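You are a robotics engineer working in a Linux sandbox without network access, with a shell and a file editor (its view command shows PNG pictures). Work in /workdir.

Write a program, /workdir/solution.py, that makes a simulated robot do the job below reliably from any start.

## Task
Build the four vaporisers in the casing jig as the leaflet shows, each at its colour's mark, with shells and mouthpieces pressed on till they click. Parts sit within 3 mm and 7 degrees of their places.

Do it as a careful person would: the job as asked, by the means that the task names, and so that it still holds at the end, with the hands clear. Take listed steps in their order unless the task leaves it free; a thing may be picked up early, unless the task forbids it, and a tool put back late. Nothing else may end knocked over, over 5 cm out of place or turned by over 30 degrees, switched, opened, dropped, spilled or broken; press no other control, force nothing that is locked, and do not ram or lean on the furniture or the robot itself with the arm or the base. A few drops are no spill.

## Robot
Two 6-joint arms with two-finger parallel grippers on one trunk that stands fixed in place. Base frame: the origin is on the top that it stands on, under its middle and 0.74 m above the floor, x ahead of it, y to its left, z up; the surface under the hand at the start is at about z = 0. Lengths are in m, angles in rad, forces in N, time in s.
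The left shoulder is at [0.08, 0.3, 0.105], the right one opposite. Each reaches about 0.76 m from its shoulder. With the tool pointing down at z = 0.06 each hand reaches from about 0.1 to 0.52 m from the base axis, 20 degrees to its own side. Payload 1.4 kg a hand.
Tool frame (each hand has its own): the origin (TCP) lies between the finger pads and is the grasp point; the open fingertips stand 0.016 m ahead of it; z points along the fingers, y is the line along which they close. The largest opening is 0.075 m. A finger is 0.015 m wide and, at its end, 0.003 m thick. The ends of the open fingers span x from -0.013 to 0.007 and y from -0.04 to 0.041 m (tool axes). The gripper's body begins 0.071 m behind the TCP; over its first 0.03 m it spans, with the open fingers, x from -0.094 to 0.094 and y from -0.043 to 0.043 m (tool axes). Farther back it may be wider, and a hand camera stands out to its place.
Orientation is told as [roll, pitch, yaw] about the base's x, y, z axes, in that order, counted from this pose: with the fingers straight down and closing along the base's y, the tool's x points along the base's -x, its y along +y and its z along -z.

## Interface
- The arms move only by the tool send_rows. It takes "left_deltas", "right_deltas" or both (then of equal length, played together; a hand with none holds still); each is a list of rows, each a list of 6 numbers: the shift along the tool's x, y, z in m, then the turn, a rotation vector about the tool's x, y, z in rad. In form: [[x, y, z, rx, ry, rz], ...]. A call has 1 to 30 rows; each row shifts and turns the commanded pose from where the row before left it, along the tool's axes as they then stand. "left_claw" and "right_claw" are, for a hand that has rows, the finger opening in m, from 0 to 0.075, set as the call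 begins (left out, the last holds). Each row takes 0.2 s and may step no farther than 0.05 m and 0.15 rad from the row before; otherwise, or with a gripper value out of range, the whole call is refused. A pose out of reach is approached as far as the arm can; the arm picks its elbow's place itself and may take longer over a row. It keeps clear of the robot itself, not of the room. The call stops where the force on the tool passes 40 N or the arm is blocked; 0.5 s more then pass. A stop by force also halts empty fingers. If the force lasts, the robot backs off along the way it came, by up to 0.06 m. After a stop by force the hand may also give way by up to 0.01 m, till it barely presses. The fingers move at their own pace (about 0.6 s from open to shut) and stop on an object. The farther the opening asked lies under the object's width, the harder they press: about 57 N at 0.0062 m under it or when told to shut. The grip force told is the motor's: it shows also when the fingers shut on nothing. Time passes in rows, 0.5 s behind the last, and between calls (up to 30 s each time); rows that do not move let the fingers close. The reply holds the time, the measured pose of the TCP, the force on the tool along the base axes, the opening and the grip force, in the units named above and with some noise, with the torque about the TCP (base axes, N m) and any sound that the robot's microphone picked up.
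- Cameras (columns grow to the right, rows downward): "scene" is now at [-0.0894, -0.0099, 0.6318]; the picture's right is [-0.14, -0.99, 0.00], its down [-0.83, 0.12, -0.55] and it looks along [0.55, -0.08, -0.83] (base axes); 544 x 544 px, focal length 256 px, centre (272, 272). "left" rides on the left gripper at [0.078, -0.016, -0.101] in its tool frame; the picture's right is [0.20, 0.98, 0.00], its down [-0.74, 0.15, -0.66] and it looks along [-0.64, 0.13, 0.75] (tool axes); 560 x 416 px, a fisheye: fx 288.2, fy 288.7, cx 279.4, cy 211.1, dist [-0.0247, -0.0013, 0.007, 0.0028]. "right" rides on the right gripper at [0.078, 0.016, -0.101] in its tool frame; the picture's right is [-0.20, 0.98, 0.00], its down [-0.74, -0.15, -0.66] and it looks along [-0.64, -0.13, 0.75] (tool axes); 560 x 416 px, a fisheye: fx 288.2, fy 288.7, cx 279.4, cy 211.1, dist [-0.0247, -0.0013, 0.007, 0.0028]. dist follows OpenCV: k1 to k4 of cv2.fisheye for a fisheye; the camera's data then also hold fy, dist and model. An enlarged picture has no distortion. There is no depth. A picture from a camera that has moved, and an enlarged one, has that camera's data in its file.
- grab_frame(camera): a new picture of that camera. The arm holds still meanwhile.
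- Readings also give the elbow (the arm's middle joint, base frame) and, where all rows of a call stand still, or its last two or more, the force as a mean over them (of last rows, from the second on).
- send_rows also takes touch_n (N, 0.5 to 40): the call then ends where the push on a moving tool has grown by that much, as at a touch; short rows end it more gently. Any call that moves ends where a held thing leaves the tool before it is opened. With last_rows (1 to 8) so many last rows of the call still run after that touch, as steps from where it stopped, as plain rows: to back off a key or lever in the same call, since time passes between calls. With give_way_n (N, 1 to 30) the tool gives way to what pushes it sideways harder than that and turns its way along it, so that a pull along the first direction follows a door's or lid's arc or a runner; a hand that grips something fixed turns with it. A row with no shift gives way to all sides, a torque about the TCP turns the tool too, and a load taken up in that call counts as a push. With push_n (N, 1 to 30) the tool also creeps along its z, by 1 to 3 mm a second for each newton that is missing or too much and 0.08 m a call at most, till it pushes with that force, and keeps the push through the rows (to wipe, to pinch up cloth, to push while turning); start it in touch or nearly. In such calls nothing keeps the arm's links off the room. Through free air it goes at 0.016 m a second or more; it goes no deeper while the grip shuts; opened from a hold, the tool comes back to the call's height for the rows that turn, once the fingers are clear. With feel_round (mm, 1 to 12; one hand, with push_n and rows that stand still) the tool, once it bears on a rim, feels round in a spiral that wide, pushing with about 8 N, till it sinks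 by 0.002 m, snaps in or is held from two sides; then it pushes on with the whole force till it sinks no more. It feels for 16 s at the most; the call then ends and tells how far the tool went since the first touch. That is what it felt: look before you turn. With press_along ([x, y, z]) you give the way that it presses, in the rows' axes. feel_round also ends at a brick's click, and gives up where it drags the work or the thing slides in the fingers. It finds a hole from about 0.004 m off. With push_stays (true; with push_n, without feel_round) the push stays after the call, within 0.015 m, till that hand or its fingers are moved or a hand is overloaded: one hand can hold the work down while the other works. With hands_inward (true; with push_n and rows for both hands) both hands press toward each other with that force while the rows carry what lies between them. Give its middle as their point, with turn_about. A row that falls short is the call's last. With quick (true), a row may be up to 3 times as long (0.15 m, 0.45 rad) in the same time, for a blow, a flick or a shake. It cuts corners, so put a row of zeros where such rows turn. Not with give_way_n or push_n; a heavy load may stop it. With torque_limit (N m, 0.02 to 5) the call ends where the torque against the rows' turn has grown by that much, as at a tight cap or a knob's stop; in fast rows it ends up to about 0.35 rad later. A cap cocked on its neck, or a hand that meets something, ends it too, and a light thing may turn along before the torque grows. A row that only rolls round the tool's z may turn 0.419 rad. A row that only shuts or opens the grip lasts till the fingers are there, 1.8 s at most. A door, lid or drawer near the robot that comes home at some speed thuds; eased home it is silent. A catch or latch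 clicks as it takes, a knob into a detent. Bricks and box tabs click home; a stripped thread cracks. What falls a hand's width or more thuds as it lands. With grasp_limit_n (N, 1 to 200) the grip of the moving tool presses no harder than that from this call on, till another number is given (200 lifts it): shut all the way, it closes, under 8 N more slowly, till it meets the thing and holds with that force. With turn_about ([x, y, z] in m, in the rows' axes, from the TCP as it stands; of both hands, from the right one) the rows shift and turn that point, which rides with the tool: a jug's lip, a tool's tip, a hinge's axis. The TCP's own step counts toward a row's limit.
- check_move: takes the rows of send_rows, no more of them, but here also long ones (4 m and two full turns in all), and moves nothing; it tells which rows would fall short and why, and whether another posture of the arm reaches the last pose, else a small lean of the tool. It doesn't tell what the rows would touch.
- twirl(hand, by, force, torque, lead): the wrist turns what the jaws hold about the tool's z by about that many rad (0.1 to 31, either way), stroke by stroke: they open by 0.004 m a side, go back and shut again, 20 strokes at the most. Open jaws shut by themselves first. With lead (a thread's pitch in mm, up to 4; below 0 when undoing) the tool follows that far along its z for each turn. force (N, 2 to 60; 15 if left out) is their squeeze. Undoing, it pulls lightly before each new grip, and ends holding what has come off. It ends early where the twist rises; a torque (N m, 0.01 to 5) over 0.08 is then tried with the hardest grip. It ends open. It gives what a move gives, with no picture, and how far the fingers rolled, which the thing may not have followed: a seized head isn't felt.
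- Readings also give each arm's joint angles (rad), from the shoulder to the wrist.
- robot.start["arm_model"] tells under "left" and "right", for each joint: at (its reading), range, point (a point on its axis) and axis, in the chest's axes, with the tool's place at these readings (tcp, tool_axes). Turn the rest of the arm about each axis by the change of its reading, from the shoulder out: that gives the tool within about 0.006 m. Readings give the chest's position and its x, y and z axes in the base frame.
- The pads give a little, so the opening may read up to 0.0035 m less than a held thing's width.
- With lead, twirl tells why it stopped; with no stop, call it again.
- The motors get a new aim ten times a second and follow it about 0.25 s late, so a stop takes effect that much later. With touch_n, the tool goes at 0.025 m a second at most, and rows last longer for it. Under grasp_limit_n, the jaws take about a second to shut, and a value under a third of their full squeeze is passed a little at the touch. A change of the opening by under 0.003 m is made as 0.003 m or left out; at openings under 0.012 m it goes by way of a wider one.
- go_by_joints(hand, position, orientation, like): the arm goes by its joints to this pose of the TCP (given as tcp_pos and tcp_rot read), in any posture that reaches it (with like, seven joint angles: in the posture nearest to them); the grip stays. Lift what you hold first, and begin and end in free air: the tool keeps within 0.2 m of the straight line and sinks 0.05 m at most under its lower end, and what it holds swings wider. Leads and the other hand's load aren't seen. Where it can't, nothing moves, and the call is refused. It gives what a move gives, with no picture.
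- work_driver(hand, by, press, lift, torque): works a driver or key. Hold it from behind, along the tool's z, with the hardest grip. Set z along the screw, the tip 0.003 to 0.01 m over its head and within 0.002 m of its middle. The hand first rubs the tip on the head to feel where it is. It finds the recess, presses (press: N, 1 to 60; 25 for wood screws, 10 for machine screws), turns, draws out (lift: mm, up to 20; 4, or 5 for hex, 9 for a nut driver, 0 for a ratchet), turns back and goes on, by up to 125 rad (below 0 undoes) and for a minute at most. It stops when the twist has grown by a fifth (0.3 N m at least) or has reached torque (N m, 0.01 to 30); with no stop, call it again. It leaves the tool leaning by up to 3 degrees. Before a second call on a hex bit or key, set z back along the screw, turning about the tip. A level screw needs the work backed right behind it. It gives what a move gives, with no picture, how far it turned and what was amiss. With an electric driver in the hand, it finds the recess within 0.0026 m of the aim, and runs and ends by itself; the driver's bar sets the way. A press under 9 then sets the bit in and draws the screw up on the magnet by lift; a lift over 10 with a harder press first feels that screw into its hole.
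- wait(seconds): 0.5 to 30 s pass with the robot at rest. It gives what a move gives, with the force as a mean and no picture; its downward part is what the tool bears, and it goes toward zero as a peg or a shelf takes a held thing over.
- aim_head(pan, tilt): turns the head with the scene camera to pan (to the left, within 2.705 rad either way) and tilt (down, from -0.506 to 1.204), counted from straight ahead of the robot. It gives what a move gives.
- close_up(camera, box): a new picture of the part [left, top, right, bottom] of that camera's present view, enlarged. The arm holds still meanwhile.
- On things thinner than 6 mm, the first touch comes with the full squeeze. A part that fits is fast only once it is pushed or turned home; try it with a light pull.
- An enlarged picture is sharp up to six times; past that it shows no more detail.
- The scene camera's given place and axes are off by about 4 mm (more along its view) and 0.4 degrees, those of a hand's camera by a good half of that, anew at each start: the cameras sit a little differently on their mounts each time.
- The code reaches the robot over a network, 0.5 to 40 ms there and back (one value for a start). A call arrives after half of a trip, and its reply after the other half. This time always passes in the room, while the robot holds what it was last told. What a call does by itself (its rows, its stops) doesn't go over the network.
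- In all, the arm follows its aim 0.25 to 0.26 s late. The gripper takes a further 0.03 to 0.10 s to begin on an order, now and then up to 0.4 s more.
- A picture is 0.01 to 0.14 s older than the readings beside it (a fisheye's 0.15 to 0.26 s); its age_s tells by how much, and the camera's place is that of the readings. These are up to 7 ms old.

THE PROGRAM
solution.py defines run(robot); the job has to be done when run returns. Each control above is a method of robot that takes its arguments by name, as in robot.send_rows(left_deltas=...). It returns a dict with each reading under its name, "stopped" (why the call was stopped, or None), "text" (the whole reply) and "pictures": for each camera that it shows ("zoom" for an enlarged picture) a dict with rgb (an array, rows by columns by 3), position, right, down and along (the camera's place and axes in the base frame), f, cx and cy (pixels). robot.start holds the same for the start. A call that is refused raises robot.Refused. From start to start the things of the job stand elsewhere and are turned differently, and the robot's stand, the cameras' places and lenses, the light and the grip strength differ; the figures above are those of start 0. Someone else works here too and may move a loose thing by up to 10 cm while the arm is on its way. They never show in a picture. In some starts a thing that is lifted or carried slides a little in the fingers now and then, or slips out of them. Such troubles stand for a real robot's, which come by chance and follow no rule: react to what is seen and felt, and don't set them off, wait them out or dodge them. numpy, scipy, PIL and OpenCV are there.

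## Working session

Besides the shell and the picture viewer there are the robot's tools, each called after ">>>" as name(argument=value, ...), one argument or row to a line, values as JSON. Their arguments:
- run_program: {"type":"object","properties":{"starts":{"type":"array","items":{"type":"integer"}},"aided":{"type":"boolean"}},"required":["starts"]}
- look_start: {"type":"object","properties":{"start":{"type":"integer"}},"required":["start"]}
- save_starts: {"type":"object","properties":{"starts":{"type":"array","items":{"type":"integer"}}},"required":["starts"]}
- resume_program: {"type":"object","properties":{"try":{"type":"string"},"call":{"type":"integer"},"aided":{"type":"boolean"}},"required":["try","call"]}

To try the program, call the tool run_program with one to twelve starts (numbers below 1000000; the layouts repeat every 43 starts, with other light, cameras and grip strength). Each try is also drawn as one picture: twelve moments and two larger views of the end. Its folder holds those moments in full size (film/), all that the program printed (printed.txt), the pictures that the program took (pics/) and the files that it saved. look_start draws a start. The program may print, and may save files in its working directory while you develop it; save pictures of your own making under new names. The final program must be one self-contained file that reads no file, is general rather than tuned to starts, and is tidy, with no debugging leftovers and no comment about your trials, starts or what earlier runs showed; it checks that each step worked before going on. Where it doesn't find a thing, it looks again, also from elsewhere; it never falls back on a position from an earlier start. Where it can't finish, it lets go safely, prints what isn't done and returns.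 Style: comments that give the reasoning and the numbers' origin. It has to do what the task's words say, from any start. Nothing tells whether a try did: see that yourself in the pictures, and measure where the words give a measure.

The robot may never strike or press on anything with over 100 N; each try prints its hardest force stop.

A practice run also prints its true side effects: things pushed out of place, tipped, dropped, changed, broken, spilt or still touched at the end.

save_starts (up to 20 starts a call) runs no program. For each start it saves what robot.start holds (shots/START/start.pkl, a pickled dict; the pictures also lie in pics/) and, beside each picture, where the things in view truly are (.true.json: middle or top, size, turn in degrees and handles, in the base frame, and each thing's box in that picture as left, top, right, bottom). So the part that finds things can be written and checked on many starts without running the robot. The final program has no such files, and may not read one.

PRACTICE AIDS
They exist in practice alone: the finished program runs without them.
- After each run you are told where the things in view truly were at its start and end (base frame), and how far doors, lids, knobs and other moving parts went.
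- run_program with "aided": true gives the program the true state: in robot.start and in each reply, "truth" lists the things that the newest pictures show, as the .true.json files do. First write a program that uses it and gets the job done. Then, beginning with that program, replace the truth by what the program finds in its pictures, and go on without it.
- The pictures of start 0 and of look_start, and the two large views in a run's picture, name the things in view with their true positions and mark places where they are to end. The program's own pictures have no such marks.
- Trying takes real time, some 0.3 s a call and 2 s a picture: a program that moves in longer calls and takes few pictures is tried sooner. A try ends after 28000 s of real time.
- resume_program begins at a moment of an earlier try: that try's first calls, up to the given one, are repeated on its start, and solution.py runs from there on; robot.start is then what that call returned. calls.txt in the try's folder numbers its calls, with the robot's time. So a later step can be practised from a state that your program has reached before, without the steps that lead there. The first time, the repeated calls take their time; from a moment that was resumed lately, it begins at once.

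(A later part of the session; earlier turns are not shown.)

View /workdir/runs/040_start39/film.png

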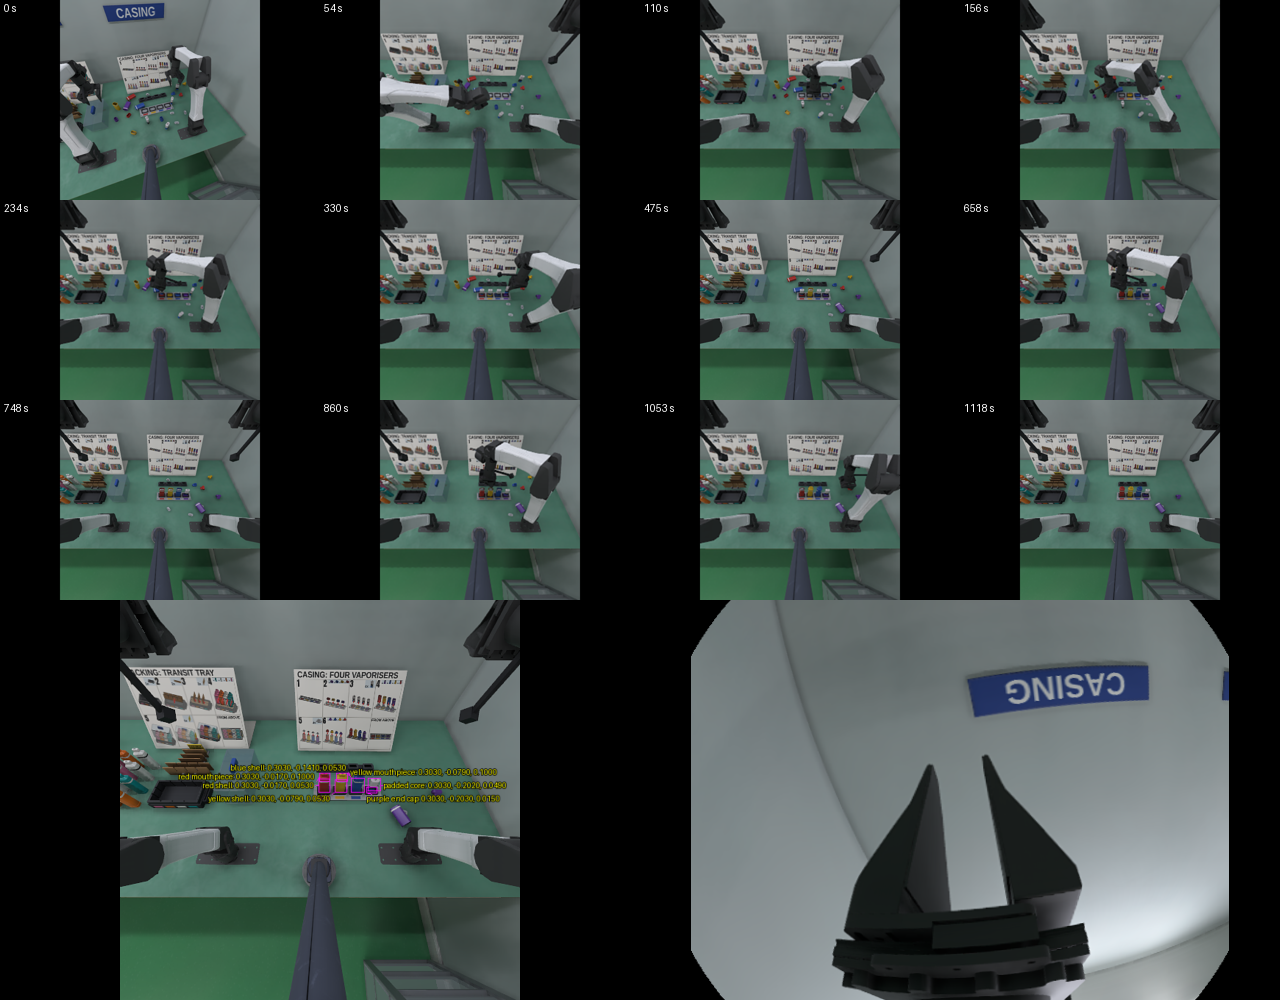

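View /workdir/runs/040_start40/film.png

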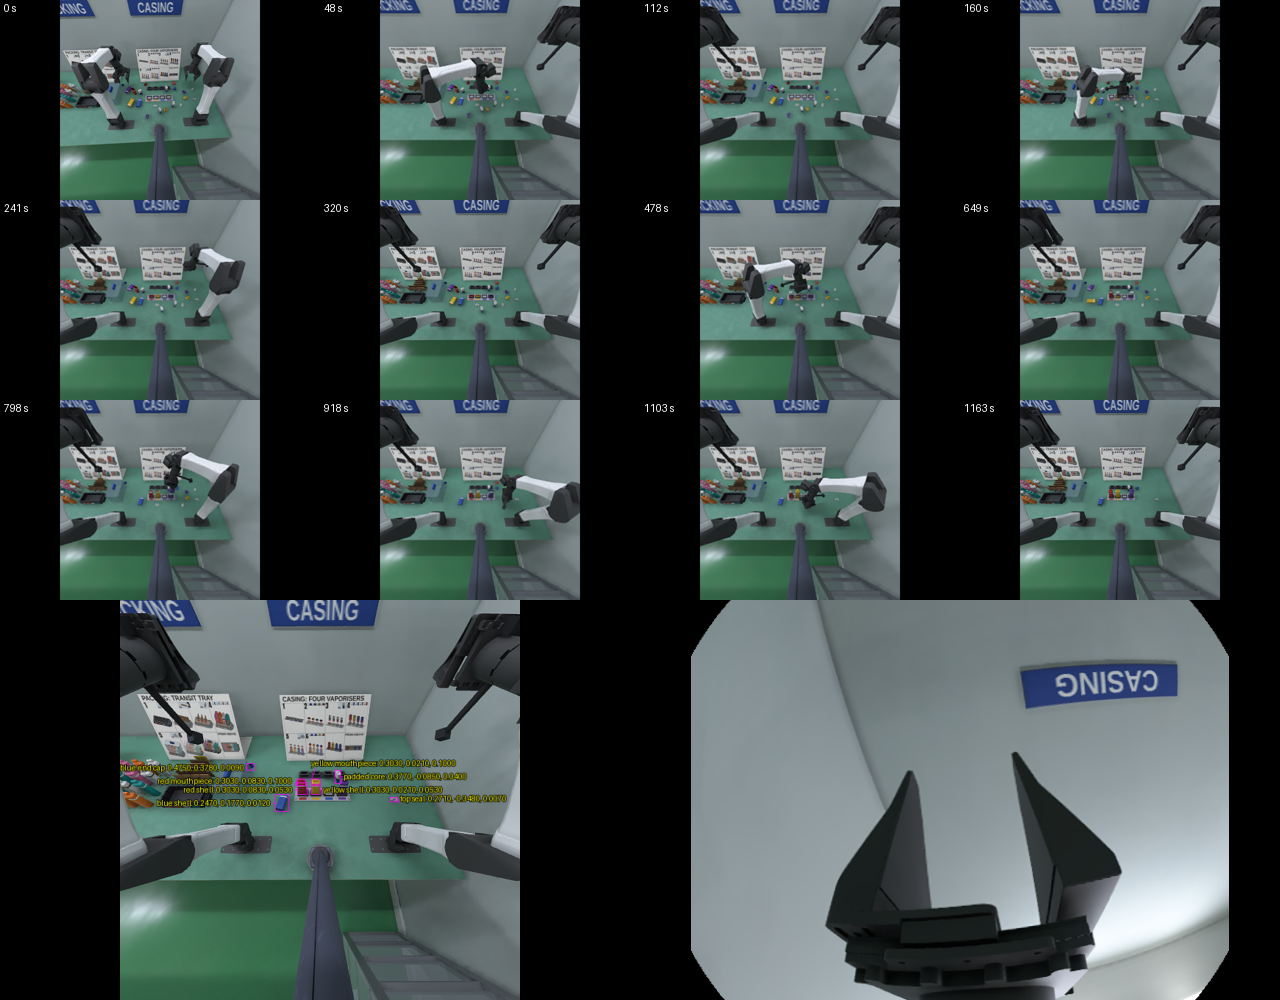

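View /workdir/runs/040_start423/film.png

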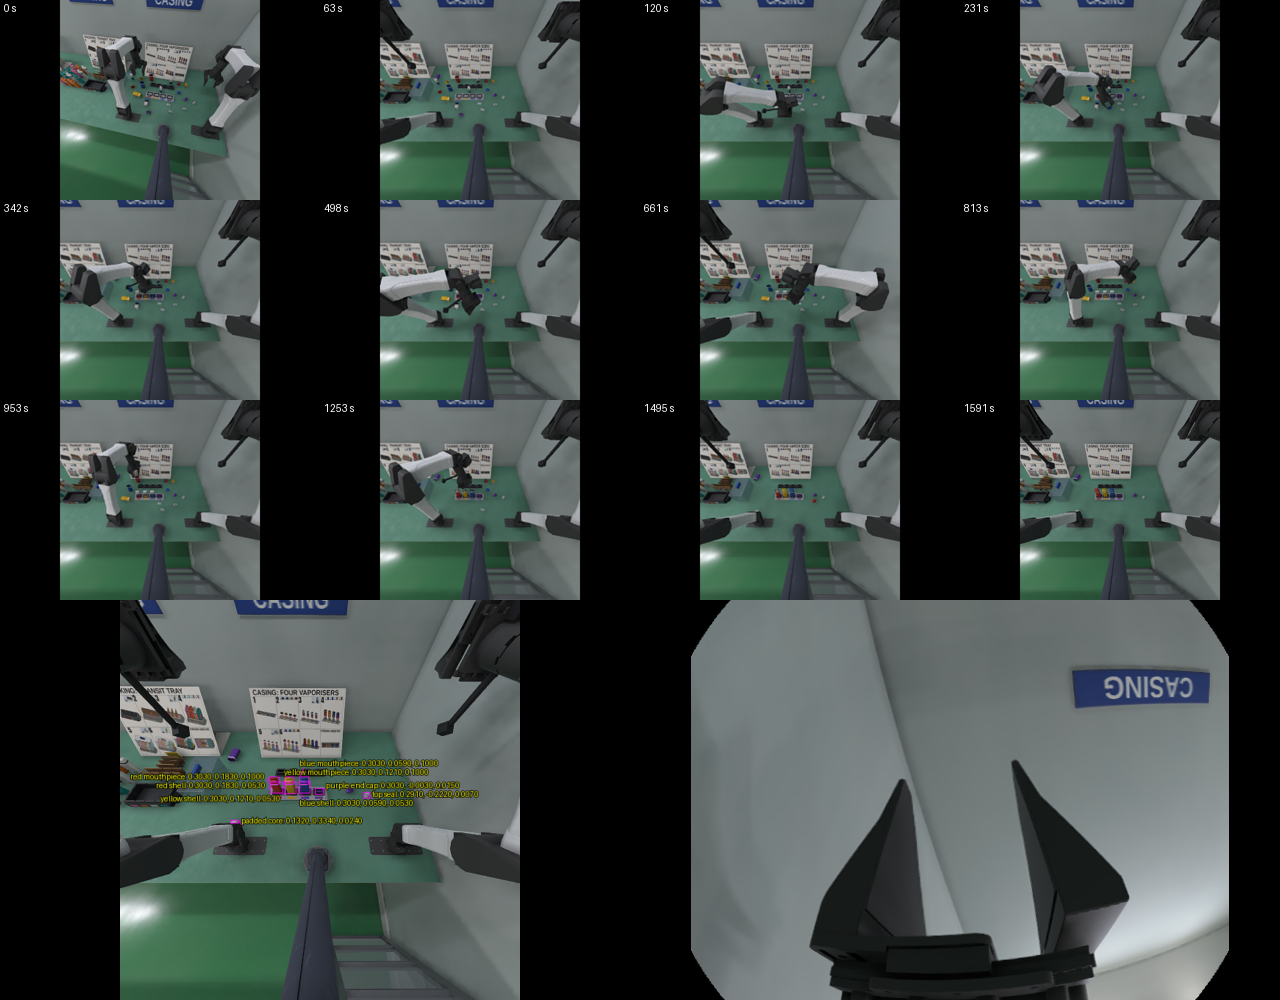

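```bash
cd /workdir; cat src/h_bench.py
```

```text
from g_plan import *  # DEV


# ---------------------------------------------------------------------------
# The bench: what stands where, as the cameras last saw it.
# ---------------------------------------------------------------------------
NARROW = 14 * MM  # fingers this close hide little from their camera
HIGH = 95 * MM  # over a core that was not seen, even one that stands on the jig


class Nest:
    """A place in the jig, and the parts built in it so far."""

    def __init__(self, jig, k, colour):
        self.T, self.colour, self.parts = jig.T @ shift((k - 1.5) * PITCH * MM, 0, PLATE * MM), colour, []
        self.doubtful, self.troubles = False, 0

    @property
    def kind(self):
        """What goes in next; None when it is complete."""
        return STEPS[len(self.parts)] if len(self.parts) < len(STEPS) else None

    def takes(self, part):
        return part.kind is self.kind and part.paint in (self.colour, WHITE)

    def seats(self, kind):
        """The ways round that a part may sit, over the cap as that lies."""
        T = self.under(self.parts[0].T if self.parts else self.T, self.T) @ shift(z=kind.level)
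        return [T, T @ HALF_TURN][:1 + kind.symmetric]

    def under(self, T, like):
        """The upright pose on the plate under pose T, the same way round as pose `like`."""
        M = inv(self.T) @ T
        yaw = wrap(np.arctan2(M[1, 0], M[0, 0]), np.pi) + np.pi * (like[:3, 0] @ self.T[:3, 0] < 0)
        return self.T @ pose(rz(yaw), (*M[:2, 3], 0))

    def begun(self, part):
        """The seat of a part that is already on its way there, and needs only a push."""
        for seat in self.seats(part.kind) if part.kind.clicks else ():
            height = np.clip(part.T[2, 3] - seat[2, 3], 0, part.kind.lips[0] - 2 * MM)
            if within(shift(z=height) @ seat, part.T, (0, 0, 0), 4 * MM, 7):
                return seat
        return None


class Bench:
    def __init__(self, robot):
        self.robot, self.rng = robot, np.random.default_rng(0)
        self.arms = [Arm(robot, hand) for hand in ("left", "right")]
        self.parts, self.nests = new_parts(), []
        self.jig, self.leaflet, self.furniture = None, None, []
        self.base = [Thing("pole", POLE_FOOT, shift(5 * MM))] + [
            Thing("plate", ARM_PLATE, shift(*arm.read_foot[:2, 3])) for arm in self.arms]
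        self.out = None  # the arm that is not parked
        self.misread = []  # what the scene camera took for a part, and a hand's camera did not

    def things(self, without=None):
        """All that stands on the bench."""
        held = [arm.held for arm in self.arms]
        return [t for t in self.base + self.furniture + self.parts
                if t.T is not None and t is not without and t not in held]

    def near(self, point, without=None):
        return [t for t in self.things(without) if t.name != "wall" and norm(t.middle - point) < t.shape.radius + 0.12]

    def loose(self):
        """The parts that are not built in, and whose places are known."""
        built = [part for nest in self.nests for part in nest.parts]
        return [part for part in self.parts if part.T is not None and part not in built]

    def missing(self):
        return [part for part in self.parts if part.T is None]

    def distrust(self, part, reading):
        """From now on, only a hand's camera is believed about a part at that place."""
        self.misread.append(Thing(part.name, part.shape, reading.T))
        part.lose(reading.middle)

    def space(self, arm, floor=0.0):
        return Space(arm, self.arms[arm is self.arms[0]], self.things(), floor)

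    # -- Getting about ----------------------------------------------------------

    def travel(self, arm, Q, opening=None, floor=0.0, then=()):
        """Takes an arm to a posture through free air, after parking the other. It sets out only if
        the robot would go on from there to the postures `then`, too."""
        if self.out not in (None, arm):
            self.park()
        self.out = arm
        load = (arm.load, arm.in_hand) if arm.held else None
        width = arm.read("gripper_width") if opening is None else max(opening, arm.opening)
        space = self.space(arm, floor)
        try:
            for _ in range(6):
                path = space.route(arm.posture, Q, width, load, self.rng)
                if not arm.refuses(path, then):
                    break
                if arm.from_barred(np.array([Q, *then])).min() < 5 * MM:
                    raise Barred(f"the {arm.hand} arm would meet the robot itself")
        except Trouble:
            if space.room(arm.posture, width, load) < 5 * MM:  # hemmed in: straight up is the way out
                arm.line(shift(z=40 * MM) @ arm.tool @ shift(z=-15 * MM), step=8 * MM, rest=1)
            raise
        if load:  # DEV
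            dev.say("   carry", len(path), "rows, top %.0f" % (link_frames(arm.foot, path)[-1][:, 2, 3].max() / MM))  # DEV
        arm.follow(path, opening)

    def go(self, arm, *stops, opening=None):
        """Travels to the first of the poses that the tool has to reach."""
        Q = joints_for(arm.foot, np.array(stops))
        if np.isnan(Q).any():
            raise Trouble(f"the {arm.hand} arm is too short")
        self.travel(arm, Q[0], opening, then=Q[1:])

    def park(self):
        if self.out:
            self.travel(self.out, PARKED)
            self.out = None

    def unfold(self):
        """From the start, both hands go straight up and back; nothing has been seen yet."""
        for arm in self.arms:
            if self.jig is None and norm((arm.posture - PARKED) * REACH) > 0.05:
                arm.learn_mount()
                Q = np.linspace(arm.posture, PARKED, 40)
                arm.follow(self.space(arm).timed(Q, np.full(len(Q), FAR)), 40 * MM)

    # -- The scene camera -------------------------------------------------------

    def overview(self, pan=0.0, tilt=1.05):
        """One sharp picture of the bench, put together from enlarged tiles; None without a jig in it."""
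        self.robot.aim_head(pan=pan, tilt=tilt)
        frame = self.robot.grab_frame(camera="scene")["pictures"]["scene"]
        gains = white_balance(frame["rgb"][200:350, 200:350])
        coarse = View(frame, gains)
        jig = self.jig.T if self.jig else find_jig(coarse)
        if jig is None:
            return None
        corners = [(x, jig[1, 3] + y, 0) for x in (-0.05, 0.62) for y in (-0.5, 0.42)]
        uv = np.clip(coarse.pixels(np.array(corners)), 0, coarse.size - 1)
        low, high = uv.min(0) - (0, 12), uv.max(0)
        f = 1000  # gives about 1.3 px per mm at the bench
        zoom, tile = f / frame["f"], coarse.size[0] * frame["f"] / f
        centre = (np.array([frame["cx"], frame["cy"]]) - low) * zoom
        size = tuple(int(n) for n in (high - low) * zoom)
        image, tiles = np.zeros((size[1], size[0], 3), np.uint8), [frame]
        counts = np.ceil((high - low) / (0.98 * tile)).astype(int)
        for u, v in itertools.product(*(np.linspace(a, max(a, b - tile), n) for a, b, n in zip(low, high, counts))):
            u, v = np.clip((u, v), 0, coarse.size - tile)
            box = [float(x) for x in (u, v, u + tile, v + tile)]
            tiles.append(self.robot.close_up(camera="scene", box=box)["pictures"]["zoom"])
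        for picture in tiles:
            k = f / picture["f"]
            M = np.c_[k * np.eye(2), centre - 0.5 - k * (np.array([picture["cx"], picture["cy"]]) - 0.5)]
            cv2.warpAffine(picture["rgb"], M, size, image, cv2.INTER_LINEAR, cv2.BORDER_TRANSPARENT)
        view = View(dict(frame, rgb=image, f=f, cx=centre[0], cy=centre[1]), gains)
        # The jig lies level on the bench, which tells how the camera truly sits.
        prior = spread([6, 6, 12], 0.4, view.C[:3, :3]) + spread(0, [0, 0, 3])
        fit = locate(view, JIG, jig, prior, [part for part in self.parts if part.T is not None], 8 * MM)
        dev.say("jig support", fit.support)  # DEV
        if fit.support < 0.4:
            return None
        if self.jig is None:
            P, ray = fit.world[:3, 3], fit.world[:3, 3] - view.C[:3, 3]
            self.jig = Thing("jig", JIG, pose(rz(np.arctan2(fit.world[1, 0], fit.world[0, 0])), P - ray * P[2] / ray[2]))
            self.nests = [Nest(self.jig, k, colour) for k, colour in enumerate(COLOURS)]
        view.C = self.jig.T @ inv(fit.T)
        return view

    def furnish(self, view):
        """Rack, leaflet and the next station's lid are sought about where the station's plan has them,
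        counted from the jig. The walls and the rest of the next station, with its own leaflet, are just kept clear of."""
        self.furniture = [self.jig]
        for name, shape, (x, y), play in (("rack", RACK, (0, 0.114), 15), ("leaflet", LEAFLET, (0, 0.222), 15),
                                          ("lid", LID, (-0.42, 0.045), 8)):
            prior = spread([play, play, 0.5], [0.1, 0.1, 3])
            fit = max((locate(view, shape, self.jig.T @ shift(x + aside * play * MM, y), prior, slack=2 * play * MM)
                       for aside in (0, -4, 4)), key=lambda f: f.evidence)
            dev.say(name, fit.support, dev.six(gap(self.jig.T @ shift(x, y), fit.world)))  # DEV
            self.furniture.append(Thing(name, shape, fit.world))
        self.leaflet = self.furniture[2]
        self.furniture.append(Thing("wall", LEAFLET, self.jig.T @ shift(-0.635, 0.222)))
        for size, place in (((100, 1400), (0.572, 0)), ((2000, 100), (0, 0.462)), ((420, 420), (-0.7, 0.18))):
            height = 900 if 100 in size else 150
            self.furniture.append(Thing("wall", Shape([block(MIXED, 0, height, *size)], spacing=1), self.jig.T @ shift(*place)))

    def zone(self, P, margin=0.0):
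        """Whether a part of this job can be at P: between lid and wall, and not behind the leaflet."""
        x, y, _ = apply(inv(self.jig.T), P)
        along, behind, _ = apply(inv(self.leaflet.T), P)
        return (-0.37 + margin < x < 0.52 - margin and y < 0.4 - margin and P[0] > -0.08 + margin
                and (behind < 3 * MM - margin or abs(along) > LEAFLET.high[0] + margin))

    def robot_screens(self):
        """The robot as it hides the bench from a camera."""
        screens = [self.base[0]]
        for arm in self.arms:
            screens.append(Thing("foot", ARM_FOOT, shift(*arm.read_foot[:2, 3])))
            screens.append(Thing("upper arm", UPPER_ARM, link_frames(arm.foot, arm.posture)[1]))
        return screens

    def gone(self, view, screens, part):
        """Whether a view shows that a part is not where it was thought."""
        others = self.near(part.middle, part) + screens
        corners = apply(part.T, part.shape.corners)
        if in_sight(view, view.C, corners[corners[:, 2] > part.middle[2]], others).mean() < 0.7:
            return False
        fit = locate(view, part.shape, part.T, spread(2.5, 2), others, 6 * MM, fine=False)
        if fit.support < 0.6:  # DEV
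            dev.say("   doubt", part.name, "%.2f" % fit.support, fit.count, dev.six(gap(part.T, fit.world)))  # DEV
        return fit.support < 0.45 or not within(part.T, fit.world, part.shape.centre, 7 * MM, 12)

    def search(self, view, screens, distance, parts, askew=False):
        """Seeks missing parts in a view. Returns the places of the paint that is still unexplained."""
        search = Search(view, self.furniture[:3] + self.base[1:], screens, self.zone, distance, askew)
        before = [part for part in parts if part.T is None]  # DEV
        search.run(parts, [part for part in self.parts if part.T is not None])
        for part in [part for part in before if part.T is not None]:  # DEV
            dev.say("found", part.name, (part.middle * 1e3).round(), "tilt", round(np.arccos(part.T[2, 2]) / DEG), "askew" * askew)  # DEV
        gain = search.gains()
        paints = {paint for part in parts if part.T is None for paint in (part.paint, BLUE)[:1 + (part.kind is CORE)]}
        return [P for paint in paints for _, _, P in search.patches(gain, paint)]

    def survey(self):
        """Checks the whole bench with the scene camera. Returns the view and what hides things in it."""
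        self.park()
        views = (self.overview(*aim) for aim in ((0, 1.05), (-0.3, 0.95), (0.3, 0.95)))
        view = next((view for view in views if view is not None), None)
        if view is None:
            raise Trouble("the jig is not to be seen")
        self.furnish(view)
        screens = self.robot_screens()
        for part in [part for part in self.loose() if self.gone(view, screens, part)]:
            part.lose()
        for nest in self.nests:  # while the top part is in its place, so are those under it
            top = [part for part in nest.parts if part.kind is not SEAL][-1:]
            nest.doubtful |= any(self.gone(view, screens, part) for part in top)
        return view, screens

    # -- The hand cameras -------------------------------------------------------

    def calibrate(self, arm):
        """Shows the arm the jig from the postures that teach it most."""
        space = self.space(arm, HIGH)
        choices = np.vstack([space.vantages(self.jig.T[:3, 3], (0.22, far), self.rng)[:40] for far in (0.29, 0.4)])
        good, mounted = 0, 0

        def worth(Q):
            read = arm.as_read(Q)
            slopes = arm.slopes(lambda errors: inv(arm.camera(errors, read)) @ self.jig.T)
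            far = norm(arm.camera(None, read)[:3, 3] - self.jig.T[:3, 3]) / 0.25
            return (np.linalg.slogdet(slopes @ arm.doubt @ slopes.T + arm.REST * far ** 2)[1] - 12 * np.log(far)
                    - 2 * norm((Q - arm.posture) * REACH))

        for _ in range(min(10, len(choices))):
            best = np.argmax([worth(Q) for Q in choices])
            self.travel(arm, choices[best], NARROW if mounted else 40 * MM, HIGH)
            choices = np.delete(choices, best, 0)
            if mounted < 2:
                mounted += arm.learn_mount()
            view = arm.look(apply(self.jig.T, JIG.corners) if good else None, 20 * MM)
            before = arm.camera()  # DEV
            fit = arm.find(view, JIG, self.jig.T, np.zeros((6, 6)), self.things(self.jig), trust=0.55)
            dev.fit(view, fit, "calibrate")  # DEV
            dev.say("   surprise %.1f" % fit.surprise, dev.six(gap(before, arm.camera())), "left", dev.six(gap(self.jig.T, fit.world)))  # DEV
            good += fit.support > 0.55 and fit.surprise < 5
            if good == 5:
                break
        dev.say(arm.hand, dev.six(arm.errors[:6]), arm.errors[6:16] / DEG, dev.six(arm.errors[16:]))  # DEV
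        if good < 3:
            raise Trouble(f"the {arm.hand} hand's camera does not find the jig")
        arm.calibrated = True

    def shows(self, lens, C, points, things, margin=4):
        """At which points of the bench a camera would notice a missing part. A core's white pad,
        45 mm higher, is hard to make out against the leaflet."""
        seen = in_sight(lens, C, points, things, margin)
        if any(part.kind is CORE for part in self.missing()):
            seen &= np.isinf(LEAFLET.hit(inv(C) @ self.leaflet.T, unit(apply(inv(C), points + 45 * MM * UP)))[0])
        return seen

    def go_and_see(self, point, distances, points, weights, things, floor=0.0):
        """Takes a hand's camera to where it sees most of the weighted points past the things.
        Returns that arm, or None if neither has a view of the point."""
        options = []
        for arm in self.arms:
            for Q in self.space(arm, floor).vantages(point, distances, self.rng)[:16]:
                tool = link_frames(arm.foot, Q)[-1]
                seen = self.shows(arm.lens, tool @ arm.mount, points, things + [Thing("fingers", fingers_shape(NARROW), tool)])
                options.append((weights[seen].sum() * (1 if arm is self.out else 0.9), arm, Q))
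        if not options:
            return None
        _, arm, Q = max(options, key=lambda option: option[0])
        self.travel(arm, Q, NARROW, floor)
        return arm

    def cells(self):
        """Points all over the bench within the arms' reach, at the height of a part that lies there.
        They are laid out only once, since each missing part keeps a record for each of them."""
        cells = np.array([(x, y, 10 * MM) for x in np.arange(-0.06, 0.62, 0.02) for y in np.arange(-0.85, 0.85, 0.02)
                          if self.zone((x, y, 0)) and np.hypot(x - 0.06, abs(y) - 0.3) < 0.7])
        cells[room_among(self.furniture[:2], np.c_[cells, np.zeros(len(cells))]) < 20 * MM, 2] = 25 * MM
        return cells

    def scout(self, view, screens, hints, looks):
        """Seeks the missing parts with the hands' cameras: where there are hints of them, such as
        unexplained paint, where they were last seen, and where the scene camera's view could not see."""
        cells = self.cells
        free = room_among(self.things() + screens, np.c_[cells, np.zeros(len(cells))]) > 0
        blur = np.exp(-0.5 * (cdist(cells, cells) / 0.04) ** 2)

        def around(P, radius):
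            return 0.0 if P is None else np.exp(-0.5 * (np.linalg.norm((cells - P)[:, :2], axis=1) / radius) ** 2)

        # Things are seldom put down level with the arms' feet or behind them.
        hidden = np.where(self.shows(view, view.C, cells, self.things() + screens), 0.05, 1.0)
        hidden *= 0.15 + ramp(cells[:, 0], -0.02, 0.08)
        for _ in range(looks):
            missing = self.missing()
            if not missing:
                return
            hinted = sum(8 * around(P, 0.02) for P in hints)
            weights = free * sum(part.unseen * (hidden * (1 + 5 * around(part.last_seen, 0.12))
                                                + 3 * around(part.last_seen, 0.04) + hinted) for part in missing)
            point = cells[(blur @ weights).argmax()]
            close, fade = around(point, 0.11) > 0.6, 1 - 0.6 * around(point, 0.04)
            for part in missing:
                part.unseen = part.unseen * fade
            arm = self.go_and_see(point, (0.21, 0.3), cells[close], weights[close],
                                  self.things() + self.robot_screens()[1::2], HIGH)
            if arm is None:
                continue
            view, screens = arm.look(cells[close], 15 * MM), self.robot_screens() + arm.screens()
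            for part in self.loose():
                if norm(part.middle - point) < 0.11 and self.gone(view, screens, part):
                    part.lose()
            for askew in (False, True):
                patches = self.search(view, screens, norm(point - view.C[:3, 3]), self.missing(), askew)
            hints = hints + [P for P in patches if all(norm(P - Q) > 0.03 for Q in hints)]
            seen = close & self.shows(view, view.C, cells, self.things() + screens, 30)
            for part in missing:
                part.unseen = part.unseen * np.where(seen, 0.15, 1)
            dev.scene(view, self.parts, screens)  # DEV
```

```bash
cd /workdir; cat src/e_find.py; ls dev
```

```text
from c_parts import *  # DEV
from d_view import *  # DEV


def find_jig(view):
    """The jig's pose from a picture of the bench, or None."""
    cell = 3 * MM
    x, y = np.meshgrid(np.arange(0.1, 0.5, cell), np.arange(-0.55, 0.55, cell), indexing="ij")
    uv = view.pixels(np.stack([x, y, np.full_like(x, 6 * MM)], -1))
    flat = paints_of(view.sample(uv)) * view.inside(uv)[..., None]
    best = (0, None)
    for yaw in np.arange(-120, -59, 3) * DEG:
        score = 0
        for k, colour in enumerate(COLOURS):
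            for paint, across, size in ((colour, -30, (3, 9)), (BLACK, 16, (2, 12)), (BLACK, -16, (2, 12))):
                d = rz(yaw) @ [(k - 1.5) * 62 * MM, across * MM, 0] / cell
                mean = cv2.blur(flat[..., paint], size[::-1])
                moved = cv2.warpAffine(mean, np.float32([[1, 0, -d[1]], [0, 1, -d[0]]]), mean.shape[::-1])
                score = score + moved * (1 if paint == colour else 0.25)
        at = np.unravel_index(score.argmax(), score.shape)
        best = max(best, (score[at], (x[at], y[at], yaw)), key=lambda b: b[0])
    if best[0] < 2.2:
        return None
    x, y, yaw = best[1]
    return pose(rz(yaw), (x, y, 0))


def locate(view, shape, guess, prior, others=(), slack=3 * MM, fine=True):
    """A Fit with poses and covariance in the world's frame; its result is in `world`."""
    back = inv(view.C)
    R = turn6(back[:3, :3])
    task = view, shape, back @ guess, R @ prior @ R.T, [(o.shape, back @ o.T) for o in others], slack
    fit = best_fit(*task) if fine else Fit(*task, fine=False)
    fit.world = view.C @ fit.T
    return fit


def in_sight(lens, C, P, things, margin=4):
    """Which points a camera at pose C has in its picture, with none of the things before them."""
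    back = inv(C)
    P = apply(back, P)
    rays, depth = unit(P), np.linalg.norm(P, axis=1)
    seen = lens.inside(lens.project(P), margin) & (P[:, 2] > 0.03)
    for thing in things:
        near = np.flatnonzero(seen & (np.linalg.norm(np.cross(rays, apply(back, thing.middle)), axis=1) < thing.shape.radius))
        if len(near):
            seen[near] = thing.shape.hit(back @ thing.T, rays[near])[0] > depth[near] - 2 * MM
    return seen


def facing(view, core, fit, others):
    """How well a fit has the core's battery on the right side. Turned by half, a core has much the
    same outline, but its blue is then wrong over 0.2 to 0.45 of the battery's area."""
    back, battery = inv(view.C), Shape([p for p in core.shape.pieces if p.paint == BLUE])
    P = apply(fit.T, battery.corners)
    uv = view.project(P)
    margin = 0.25 * np.ptp(uv, axis=0).max()
    grid = np.stack(np.meshgrid(*np.linspace(uv.min(0) - margin, uv.max(0) + margin, 50).T), -1)
    rays, free = view.rays(grid.reshape(-1, 2)), view.inside(grid).ravel()
    depth, piece = core.shape.hit(fit.T, rays)
    drawn = np.isfinite(depth) & (core.shape.paints[piece] == BLUE)
    for other in others:
        behind = np.inf if BLUE in other.shape.paints else norm(P.mean(0))
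        free &= other.shape.hit(back @ other.T, rays)[0] >= np.minimum(depth, behind)
    wrong = np.abs(paints_of(view.sample(grid))[..., BLUE].ravel() - drawn)[free].sum()
    return 0.5 * fit.sharpness - wrong / max(np.isfinite(battery.hit(fit.T, rays)[0]).sum(), 1)


def band_wrong(view, shell, T, others):
    """Whether a shell shows its colour where pose T has the white band, and less so near its other end."""
    coloured = []
    for z, unseen in ((BAND, 0.0), (LENGTH - BAND, 0.3)):
        corners = ring(z, *BODY)
        P = apply(T, along_edges(corners, np.roll(corners, 1, 0), 2 * MM)[0])
        uv = view.pixels(P[in_sight(view, view.C, P, others + [Thing(shell.name, shell.shape, T)])])
        coloured.append(paints_of(view.sample(uv[None]))[0, :, shell.paint].mean() if len(uv) > 7 else unseen)
    dev.say("   band %.2f %.2f" % tuple(coloured))  # DEV
    return coloured[0] > coloured[1] + 0.3


def pierced(view, T):
    """Whether a seal at pose T shows the hole in its boss. Inside a shell, a bare core has nearly a seal's
    outline; but the hole is at most 0.6 times as light as the boss, and nothing on a core is that dark."""
    turns = np.arange(0, 360, 30) * DEG
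    hole, boss = (view.sample(view.pixels(apply(T, np.c_[radius * np.cos(turns), radius * np.sin(turns),
                                                         np.full(12, SEAL_TOP)] * MM))[None])[0].mean(1)
                  for radius in (0.6, 3.2))
    return np.median(hole) < 0.7 * np.percentile(boss, 20)


def shows_through(view, shape, fit, behind, others):
    """The share of a thing's edges that are seen although the fitted shape should hide them."""
    back = inv(view.C)
    lines = Outline(view, behind.shape, back @ behind.T, [(t.shape, back @ t.T) for t in others if t is not behind], 900)
    if len(lines) == 0:
        return 0.0
    hidden = np.all([np.isfinite(shape.hit(fit.T, view.rays(lines.uv + k * lines.normal))[0]) for k in (-6, 6)], axis=0)
    return (lines.search(2)[1][hidden] > 0.35).sum() / max(hidden.sum(), 10)


NEAREST = 20 * MM  # nothing nearer to a camera is drawn


def draw(canvas, view, shape, T, step, corner=(0, 0), label=None):
    """Paints a shape at world pose T into a picture shrunk `step` times, far pieces first."""
    M = inv(view.C) @ T
    eye = inv(M)[:3, 3]
    for piece in sorted(shape.pieces, key=lambda p: -(abs(eye[2] - np.clip(eye[2], *p.span))
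                                                      + 0.01 * norm(eye - p.middle))):
        P = apply(M, piece.corners) - (0, 0, NEAREST)
        A, B = P[P[:, 2] > 0][:, None], P[P[:, 2] <= 0]
        if len(A):  # what lies behind the camera is cut off
            P = np.vstack([A[:, 0], (A + (B - A) * A[..., 2:] / (A - B)[..., 2:]).reshape(-1, 3)]) + (0, 0, NEAREST)
            uv = (view.project(P) + 0.5) / step - 0.5 - corner
            hull = cv2.convexHull(np.clip(uv * 16, -1e6, 1e6).astype(np.int32))
            cv2.fillConvexPoly(canvas, hull, int(piece.paint if label is None else label), cv2.LINE_8, 4)


def resting(shape, R, xy, floor=0.0):
    """The pose with turn R that has its middle over xy and its lowest corner on the floor."""
    return pose(R, (*(xy - (R @ shape.centre)[:2]), floor - (shape.corners @ R[2]).min()))


class Search:
    """Looks for parts in a view, by what they would add to a drawing of the things known.

    Each patch of paint that the drawing lacks is compared with every way a missing part
    can lie. The best few are fitted to the edges, and the one that explains most is kept.
    `flat` things lie under parts; `screens` may hide them; `zone` tells where parts can be.
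    With `askew`, parts may also lean on something, as they do after a fall.
    """

    SUITS = 2.45  # a part in plain view suits the picture by about 3.4, a false one by less than this

    def __init__(self, view, flat, screens, zone, distance, askew=False):
        self.view, self.flat, self.screens, self.zone, self.askew = view, list(flat), list(screens), zone, askew
        self.step = max(1, round(1.3 * MM * view.f[0] / distance))
        self.paints = view.paint_map(self.step)
        self.parts, self.labels = [], None

    def floor(self, P):
        """What a part at P most likely stands on: the jig's plate or the bench."""
        x, y, _ = apply(inv(self.flat[0].T), P)
        return PLATE * MM * (JIG.low[0] < x < JIG.high[0] and JIG.low[1] < y < JIG.high[1])

    def gains(self):
        """For each paint, what a pixel gains by being drawn in it instead of as it is."""
        view, size = self.view, self.paints.shape[:2]
        labels, front, blind = (np.zeros(size, np.uint8) for _ in range(3))
        for thing in self.flat + sorted(self.parts, key=lambda t: -norm(t.middle - view.C[:3, 3])):
            draw(labels, view, thing.shape, thing.T, self.step)
        for things, canvas in ((self.parts, front), (self.screens, blind)):
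            for thing in things:
                draw(canvas, view, thing.shape, thing.T, self.step, label=1)
        self.labels = labels[..., None]
        gain = self.paints[..., :LIGHT] - np.take_along_axis(self.paints, self.labels, 2)
        # Where a known part is drawn, a new one may as well lie behind it.
        gain[front > 0] = np.maximum(gain[front > 0], -0.15)
        gain[blind > 0] = np.minimum(gain[blind > 0], 0) * 0.3
        return gain

    def patches(self, gain, paint):
        """Box, area and place of each unexplained patch of a paint."""
        mask = cv2.morphologyEx((gain[..., paint] > 0.5).astype(np.uint8), cv2.MORPH_OPEN, np.ones((3, 3)))
        _, _, stats, centres = cv2.connectedComponentsWithStats(mask)
        for (x, y, w, h, area), centre in zip(stats[1:], centres[1:]):
            P = self.view.on_plane((centre + 0.5) * self.step - 0.5, 15 * MM)
            pixel = norm(P - self.view.C[:3, 3]) * self.step / self.view.f[0]
            if 50 < area * (pixel / MM) ** 2 < 9000 and self.zone(P):
                yield (x, y, w, h), area, P

    def template(self, shape, T):
        """A small drawing of the shape, and where its corner lies."""
        uv = (self.view.pixels(apply(T, shape.corners)) + 0.5) / self.step - 0.5
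        corner = np.floor(uv.min(0)).astype(int) - 3
        size = np.minimum(np.ceil(uv.max(0)).astype(int) + 4 - corner, 400)
        canvas = np.zeros(size[::-1], np.uint8)
        draw(canvas, self.view, shape, T, self.step, corner)
        return canvas, corner

    @staticmethod
    def window(gain, corner, size):
        out = np.zeros((size[1], size[0], gain.shape[2]), np.float32)
        low, high = np.maximum(corner, 0), np.minimum(corner + size, gain.shape[1::-1])
        if (high > low).all():
            (a, b), (c, d) = low - corner, high - corner
            out[b:d, a:c] = gain[low[1]:high[1], low[0]:high[0]]
        return out

    def scores(self, gain, part, canvas, low, size):
        """The gain of a drawing at each place in a window, less the same paint just outside it."""
        area = self.window(gain, low, size)
        rim = cv2.dilate((canvas > 0).astype(np.uint8), np.ones((5, 5))) > (canvas > 0)
        layers = [(np.maximum(area[..., part.paint], 0), -0.6 * rim)]
        layers += [(area[..., p], canvas == p) for p in set(part.shape.paints)]
        return sum(cv2.matchTemplate(np.ascontiguousarray(a), b.astype(np.float32), cv2.TM_CCORR) for a, b in layers)

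    def guesses(self, gain, part, paint, box, area):
        """The best place and heading for each way the part can lie on a patch of one of its paints."""
        view, shape = self.view, part.shape
        centre = (np.array(box[:2]) + np.array(box[2:]) / 2) * self.step
        leans = [rx(0)] + [turn(a * DEG) for turn in (rx, ry) for a in (22, -22) if self.askew and part.kind is not CORE]
        for lean, (rest, usual) in itertools.product(leans, part.kind.rests):
            rest = lean @ rest
            half = part.kind.symmetric and abs(rest[2, 2]) > 0.99
            height = resting(shape, rest, np.zeros(2))[2, 3] + (rest @ shape.centre)[2]
            floor = self.floor(view.on_plane(centre, height))
            height += floor
            xy = view.on_plane(centre, height)[:2]
            found = []
            for yaw in np.arange(0, 180 if half else 360, 15) * DEG:
                T = resting(shape, rz(yaw) @ rest, xy, floor)
                canvas, corner = self.template(shape, T)
                v, u = np.nonzero(canvas == paint)
                if not 0 < len(u) <= 5 * area:
                    continue
                # Slide it so that this paint covers the patch, or any piece of a larger one.
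                play = np.abs(np.array(box[2:]) - (np.ptp(u), np.ptp(v))) // 2 + 4
                low = np.array(box[:2]) + np.array(box[2:]) // 2 - ((u.min() + u.max()) // 2, (v.min() + v.max()) // 2) - play
                scores = self.scores(gain, part, canvas, low, 2 * play + canvas.shape[::-1])
                _, score, _, at = cv2.minMaxLoc(scores)
                moved = view.on_plane(centre + (low + at - corner) * self.step, height)[:2]
                found.append((score * (0.9 + 0.1 * usual), yaw, usual, resting(shape, rz(yaw) @ rest, moved, floor)))
            found.sort(key=lambda f: -f[0])
            other = [f for f in found if abs(wrap(f[1] - found[0][1], np.pi if half else 2 * np.pi)) > 50 * DEG]
            for score, _, usual, T in found[:1] + other[:1]:
                yield score, part, usual, T

    def shading(self, shape, T, canvas, corner):
        """Correlation of the picture's lightness with the rule that tops are light and hollows dark."""
        v, u = np.nonzero(canvas)
        uv = np.stack([u, v], 1) + corner
        uv = uv[((uv >= 0) & (uv < self.paints.shape[1::-1])).all(1)][::max(1, len(uv) // 400)]
        rays = self.view.rays((uv + 0.5) * self.step - 0.5)
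        M = inv(self.view.C) @ T
        depth, piece = shape.hit(M, rays)
        use = np.isfinite(depth) & (shape.paints[piece] == shape.paints[0])
        if use.sum() < 20:
            return 0.0
        P = apply(inv(M), rays[use] * depth[use, None])
        normals = np.stack([shape.distance(P + 1e-5 * e) - shape.distance(P - 1e-5 * e) for e in np.eye(3)], 1)
        model = np.where([shape.pieces[i].dark for i in piece[use]], -0.6, unit(normals) @ T[2, :3])
        light = self.paints[uv[use, 1], uv[use, 0], LIGHT]
        model, light = model - model.mean(), light - light.mean()
        return float(model @ light / np.sqrt((model @ model + 0.02 * len(P)) * (light @ light + 0.005 * len(P))))

    def judge(self, gain, part, usual, T):
        """Fits a guess to the edges. Returns how likely it is beside other readings, how well it
        suits the picture, and its pose."""
        near = [t for t in self.flat + self.parts + self.screens
                if t in self.screens or norm(t.middle - T[:3, 3]) < t.shape.radius + 0.15]
        loose = 10 if self.askew else 7 if part.kind is CORE and T[2, 2] < 0.9 else 0.7
        prior = spread([4, 4, loose * 0.6], [loose, loose, 10])
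        if self.askew:  # it may lie on top of something, and so be nearer than it was thought
            sight = np.r_[unit(T[:3, 3] - self.view.C[:3, 3]) * 8 * MM, 0, 0, 0]
            prior += np.outer(sight, sight)
        fit = locate(self.view, part.shape, T, prior, near, 4 * MM, fine=False)
        canvas, corner = self.template(part.shape, fit.world)
        size = np.array(canvas.shape[::-1])
        score = float(self.scores(gain, part, canvas, corner, size)[0, 0])
        stands_out = (canvas > 0) & (canvas != self.window(self.labels, corner, size)[..., 0])
        if score < 0.2 * max(stands_out.sum(), 10) or not self.zone(apply(fit.world, part.shape.centre)):
            return -np.inf, 0.0, T
        lowest = apply(fit.world, part.shape.corners)[:, 2].min()
        if lowest < 0:  # it only seems smaller than it is
            sight = fit.world[:3, 3] - self.view.C[:3, 3]
            fit.world = shift(*sight * -lowest / min(sight[2], -0.05)) @ fit.world
        match = np.take_along_axis(self.window(self.paints, corner, size), canvas[..., None], 2)[canvas > 0].mean()
        back = inv(self.view.C)
        lines = Outline(self.view, part.shape, fit.T, [(t.shape, back @ t.T) for t in near], 150, plain=True)
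        creases = lines.search(1)[1][lines.sign == 0] if len(lines) else []
        suits = (match + fit.support + (np.mean(creases) if len(creases) > 8 else 0.4)
                 + self.shading(part.shape, fit.world, canvas, corner))
        if 1.9 < suits < self.SUITS:  # odd light spoils paint and shading, but no false part has such sharp edges
            fine = locate(self.view, part.shape, fit.world, spread(2, 2), near, 2 * MM)
            suits += 0.55 * (fine.sharpness > 0.5 and fine.evidence > 40)
        self.last = np.round([match, fit.support, np.mean(creases) if len(creases) > 8 else 0.4, suits], 2)  # DEV
        area = score * (self.step * norm(fit.T[:3, 3]) / self.view.f[0] / MM) ** 2
        return np.log(area) + suits + 0.5 * fit.sharpness + 0.7 * usual, suits, fit.world

    def options(self, gain, paint, parts, readings):
        """The readings of a paint's patches as one of these parts that suit the picture."""
        kinds = {part.kind: part for part in parts}
        for box, area, _ in self.patches(gain, paint):
            key = (paint, *box, area, paint == parts[0].paint)
            if key not in readings:
                guesses = sorted((g for p in kinds.values() for g in self.guesses(gain, p, paint, box, area)),
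                                 key=lambda g: -g[0])
                readings[key] = [(*self.judge(gain, *g[1:]), g[1].kind) for g in guesses[:8]
                                 if g[0] > max(0.62 * guesses[0][0], 0.2 * area)]
            yield from ((likely, T, kinds[kind], key) for likely, suits, T, kind in readings[key]
                        if kind in kinds and suits > self.SUITS)

    def run(self, missing, known=()):
        """Gives each missing part that is seen its pose."""
        self.parts, missing, readings = list(known), list(missing), {}
        while missing:
            gain, cores = self.gains(), [part for part in missing if part.kind is CORE]
            options = [option for paint in {part.paint for part in missing}
                       for option in self.options(gain, paint, [p for p in missing if p.paint == paint], readings)]
            if cores and not options:  # before the white leaflet, a core shows only by its battery or its board
                options = [option for paint in (BLUE, BLACK) for option in self.options(gain, paint, cores, readings)]
            if not options:
                break
            _, T, part, key = max(options, key=lambda option: option[0])
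            loose = self.askew or abs(T[2, 2]) < 0.9  # on a rounded side it can rest at many angles
            part.T, part.doubt = T, spread([2.5, 2.5, 2], 5) if loose else spread([2.5, 2.5, 0.7], [1, 1, 5])
            readings[key] = []
            missing.remove(part)
            self.parts.append(part)
            # Readings of other patches that this part has just explained are void.
            for key, old in list(readings.items()):
                if any(norm(apply(r[2], r[3].centre) - part.middle) < 0.06 for r in old):
                    del readings[key]
__pycache__
body.py
build.py
builtcore.py
calfit.py
cfg.py
detfeat.py
dettest.py
ed.py
errfit.py
exp.py
exp_body.py
exp_fresh.py
exp_go.py
exp_hover.py
exp_lean.py
exp_mouth.py
exp_oracle.py
exp_servo.py
exp_stiff.py
exp_stock.py
exp_tow.py
fits.py
guard.py
guardfit.py
guardfit2.py
guardtest.py
handsearch.py
heldset.py
heldtest.py
hyst.py
jigfit.py
jigobs.pkl
kin.py
lashfit.py
lashfit2.py
mkjig.py
mkobs.py
models.py
mos.py
obs.py
oracle.py
painttest.py
partfit.py
plantest.py
reachmap.py
refit.py
rep.py
resttest.py
scenetest.py
scn.py
servo.py
shapefit.py
stats.py
stub.py
viz.py
why.py
why2.py
whynot.py
```

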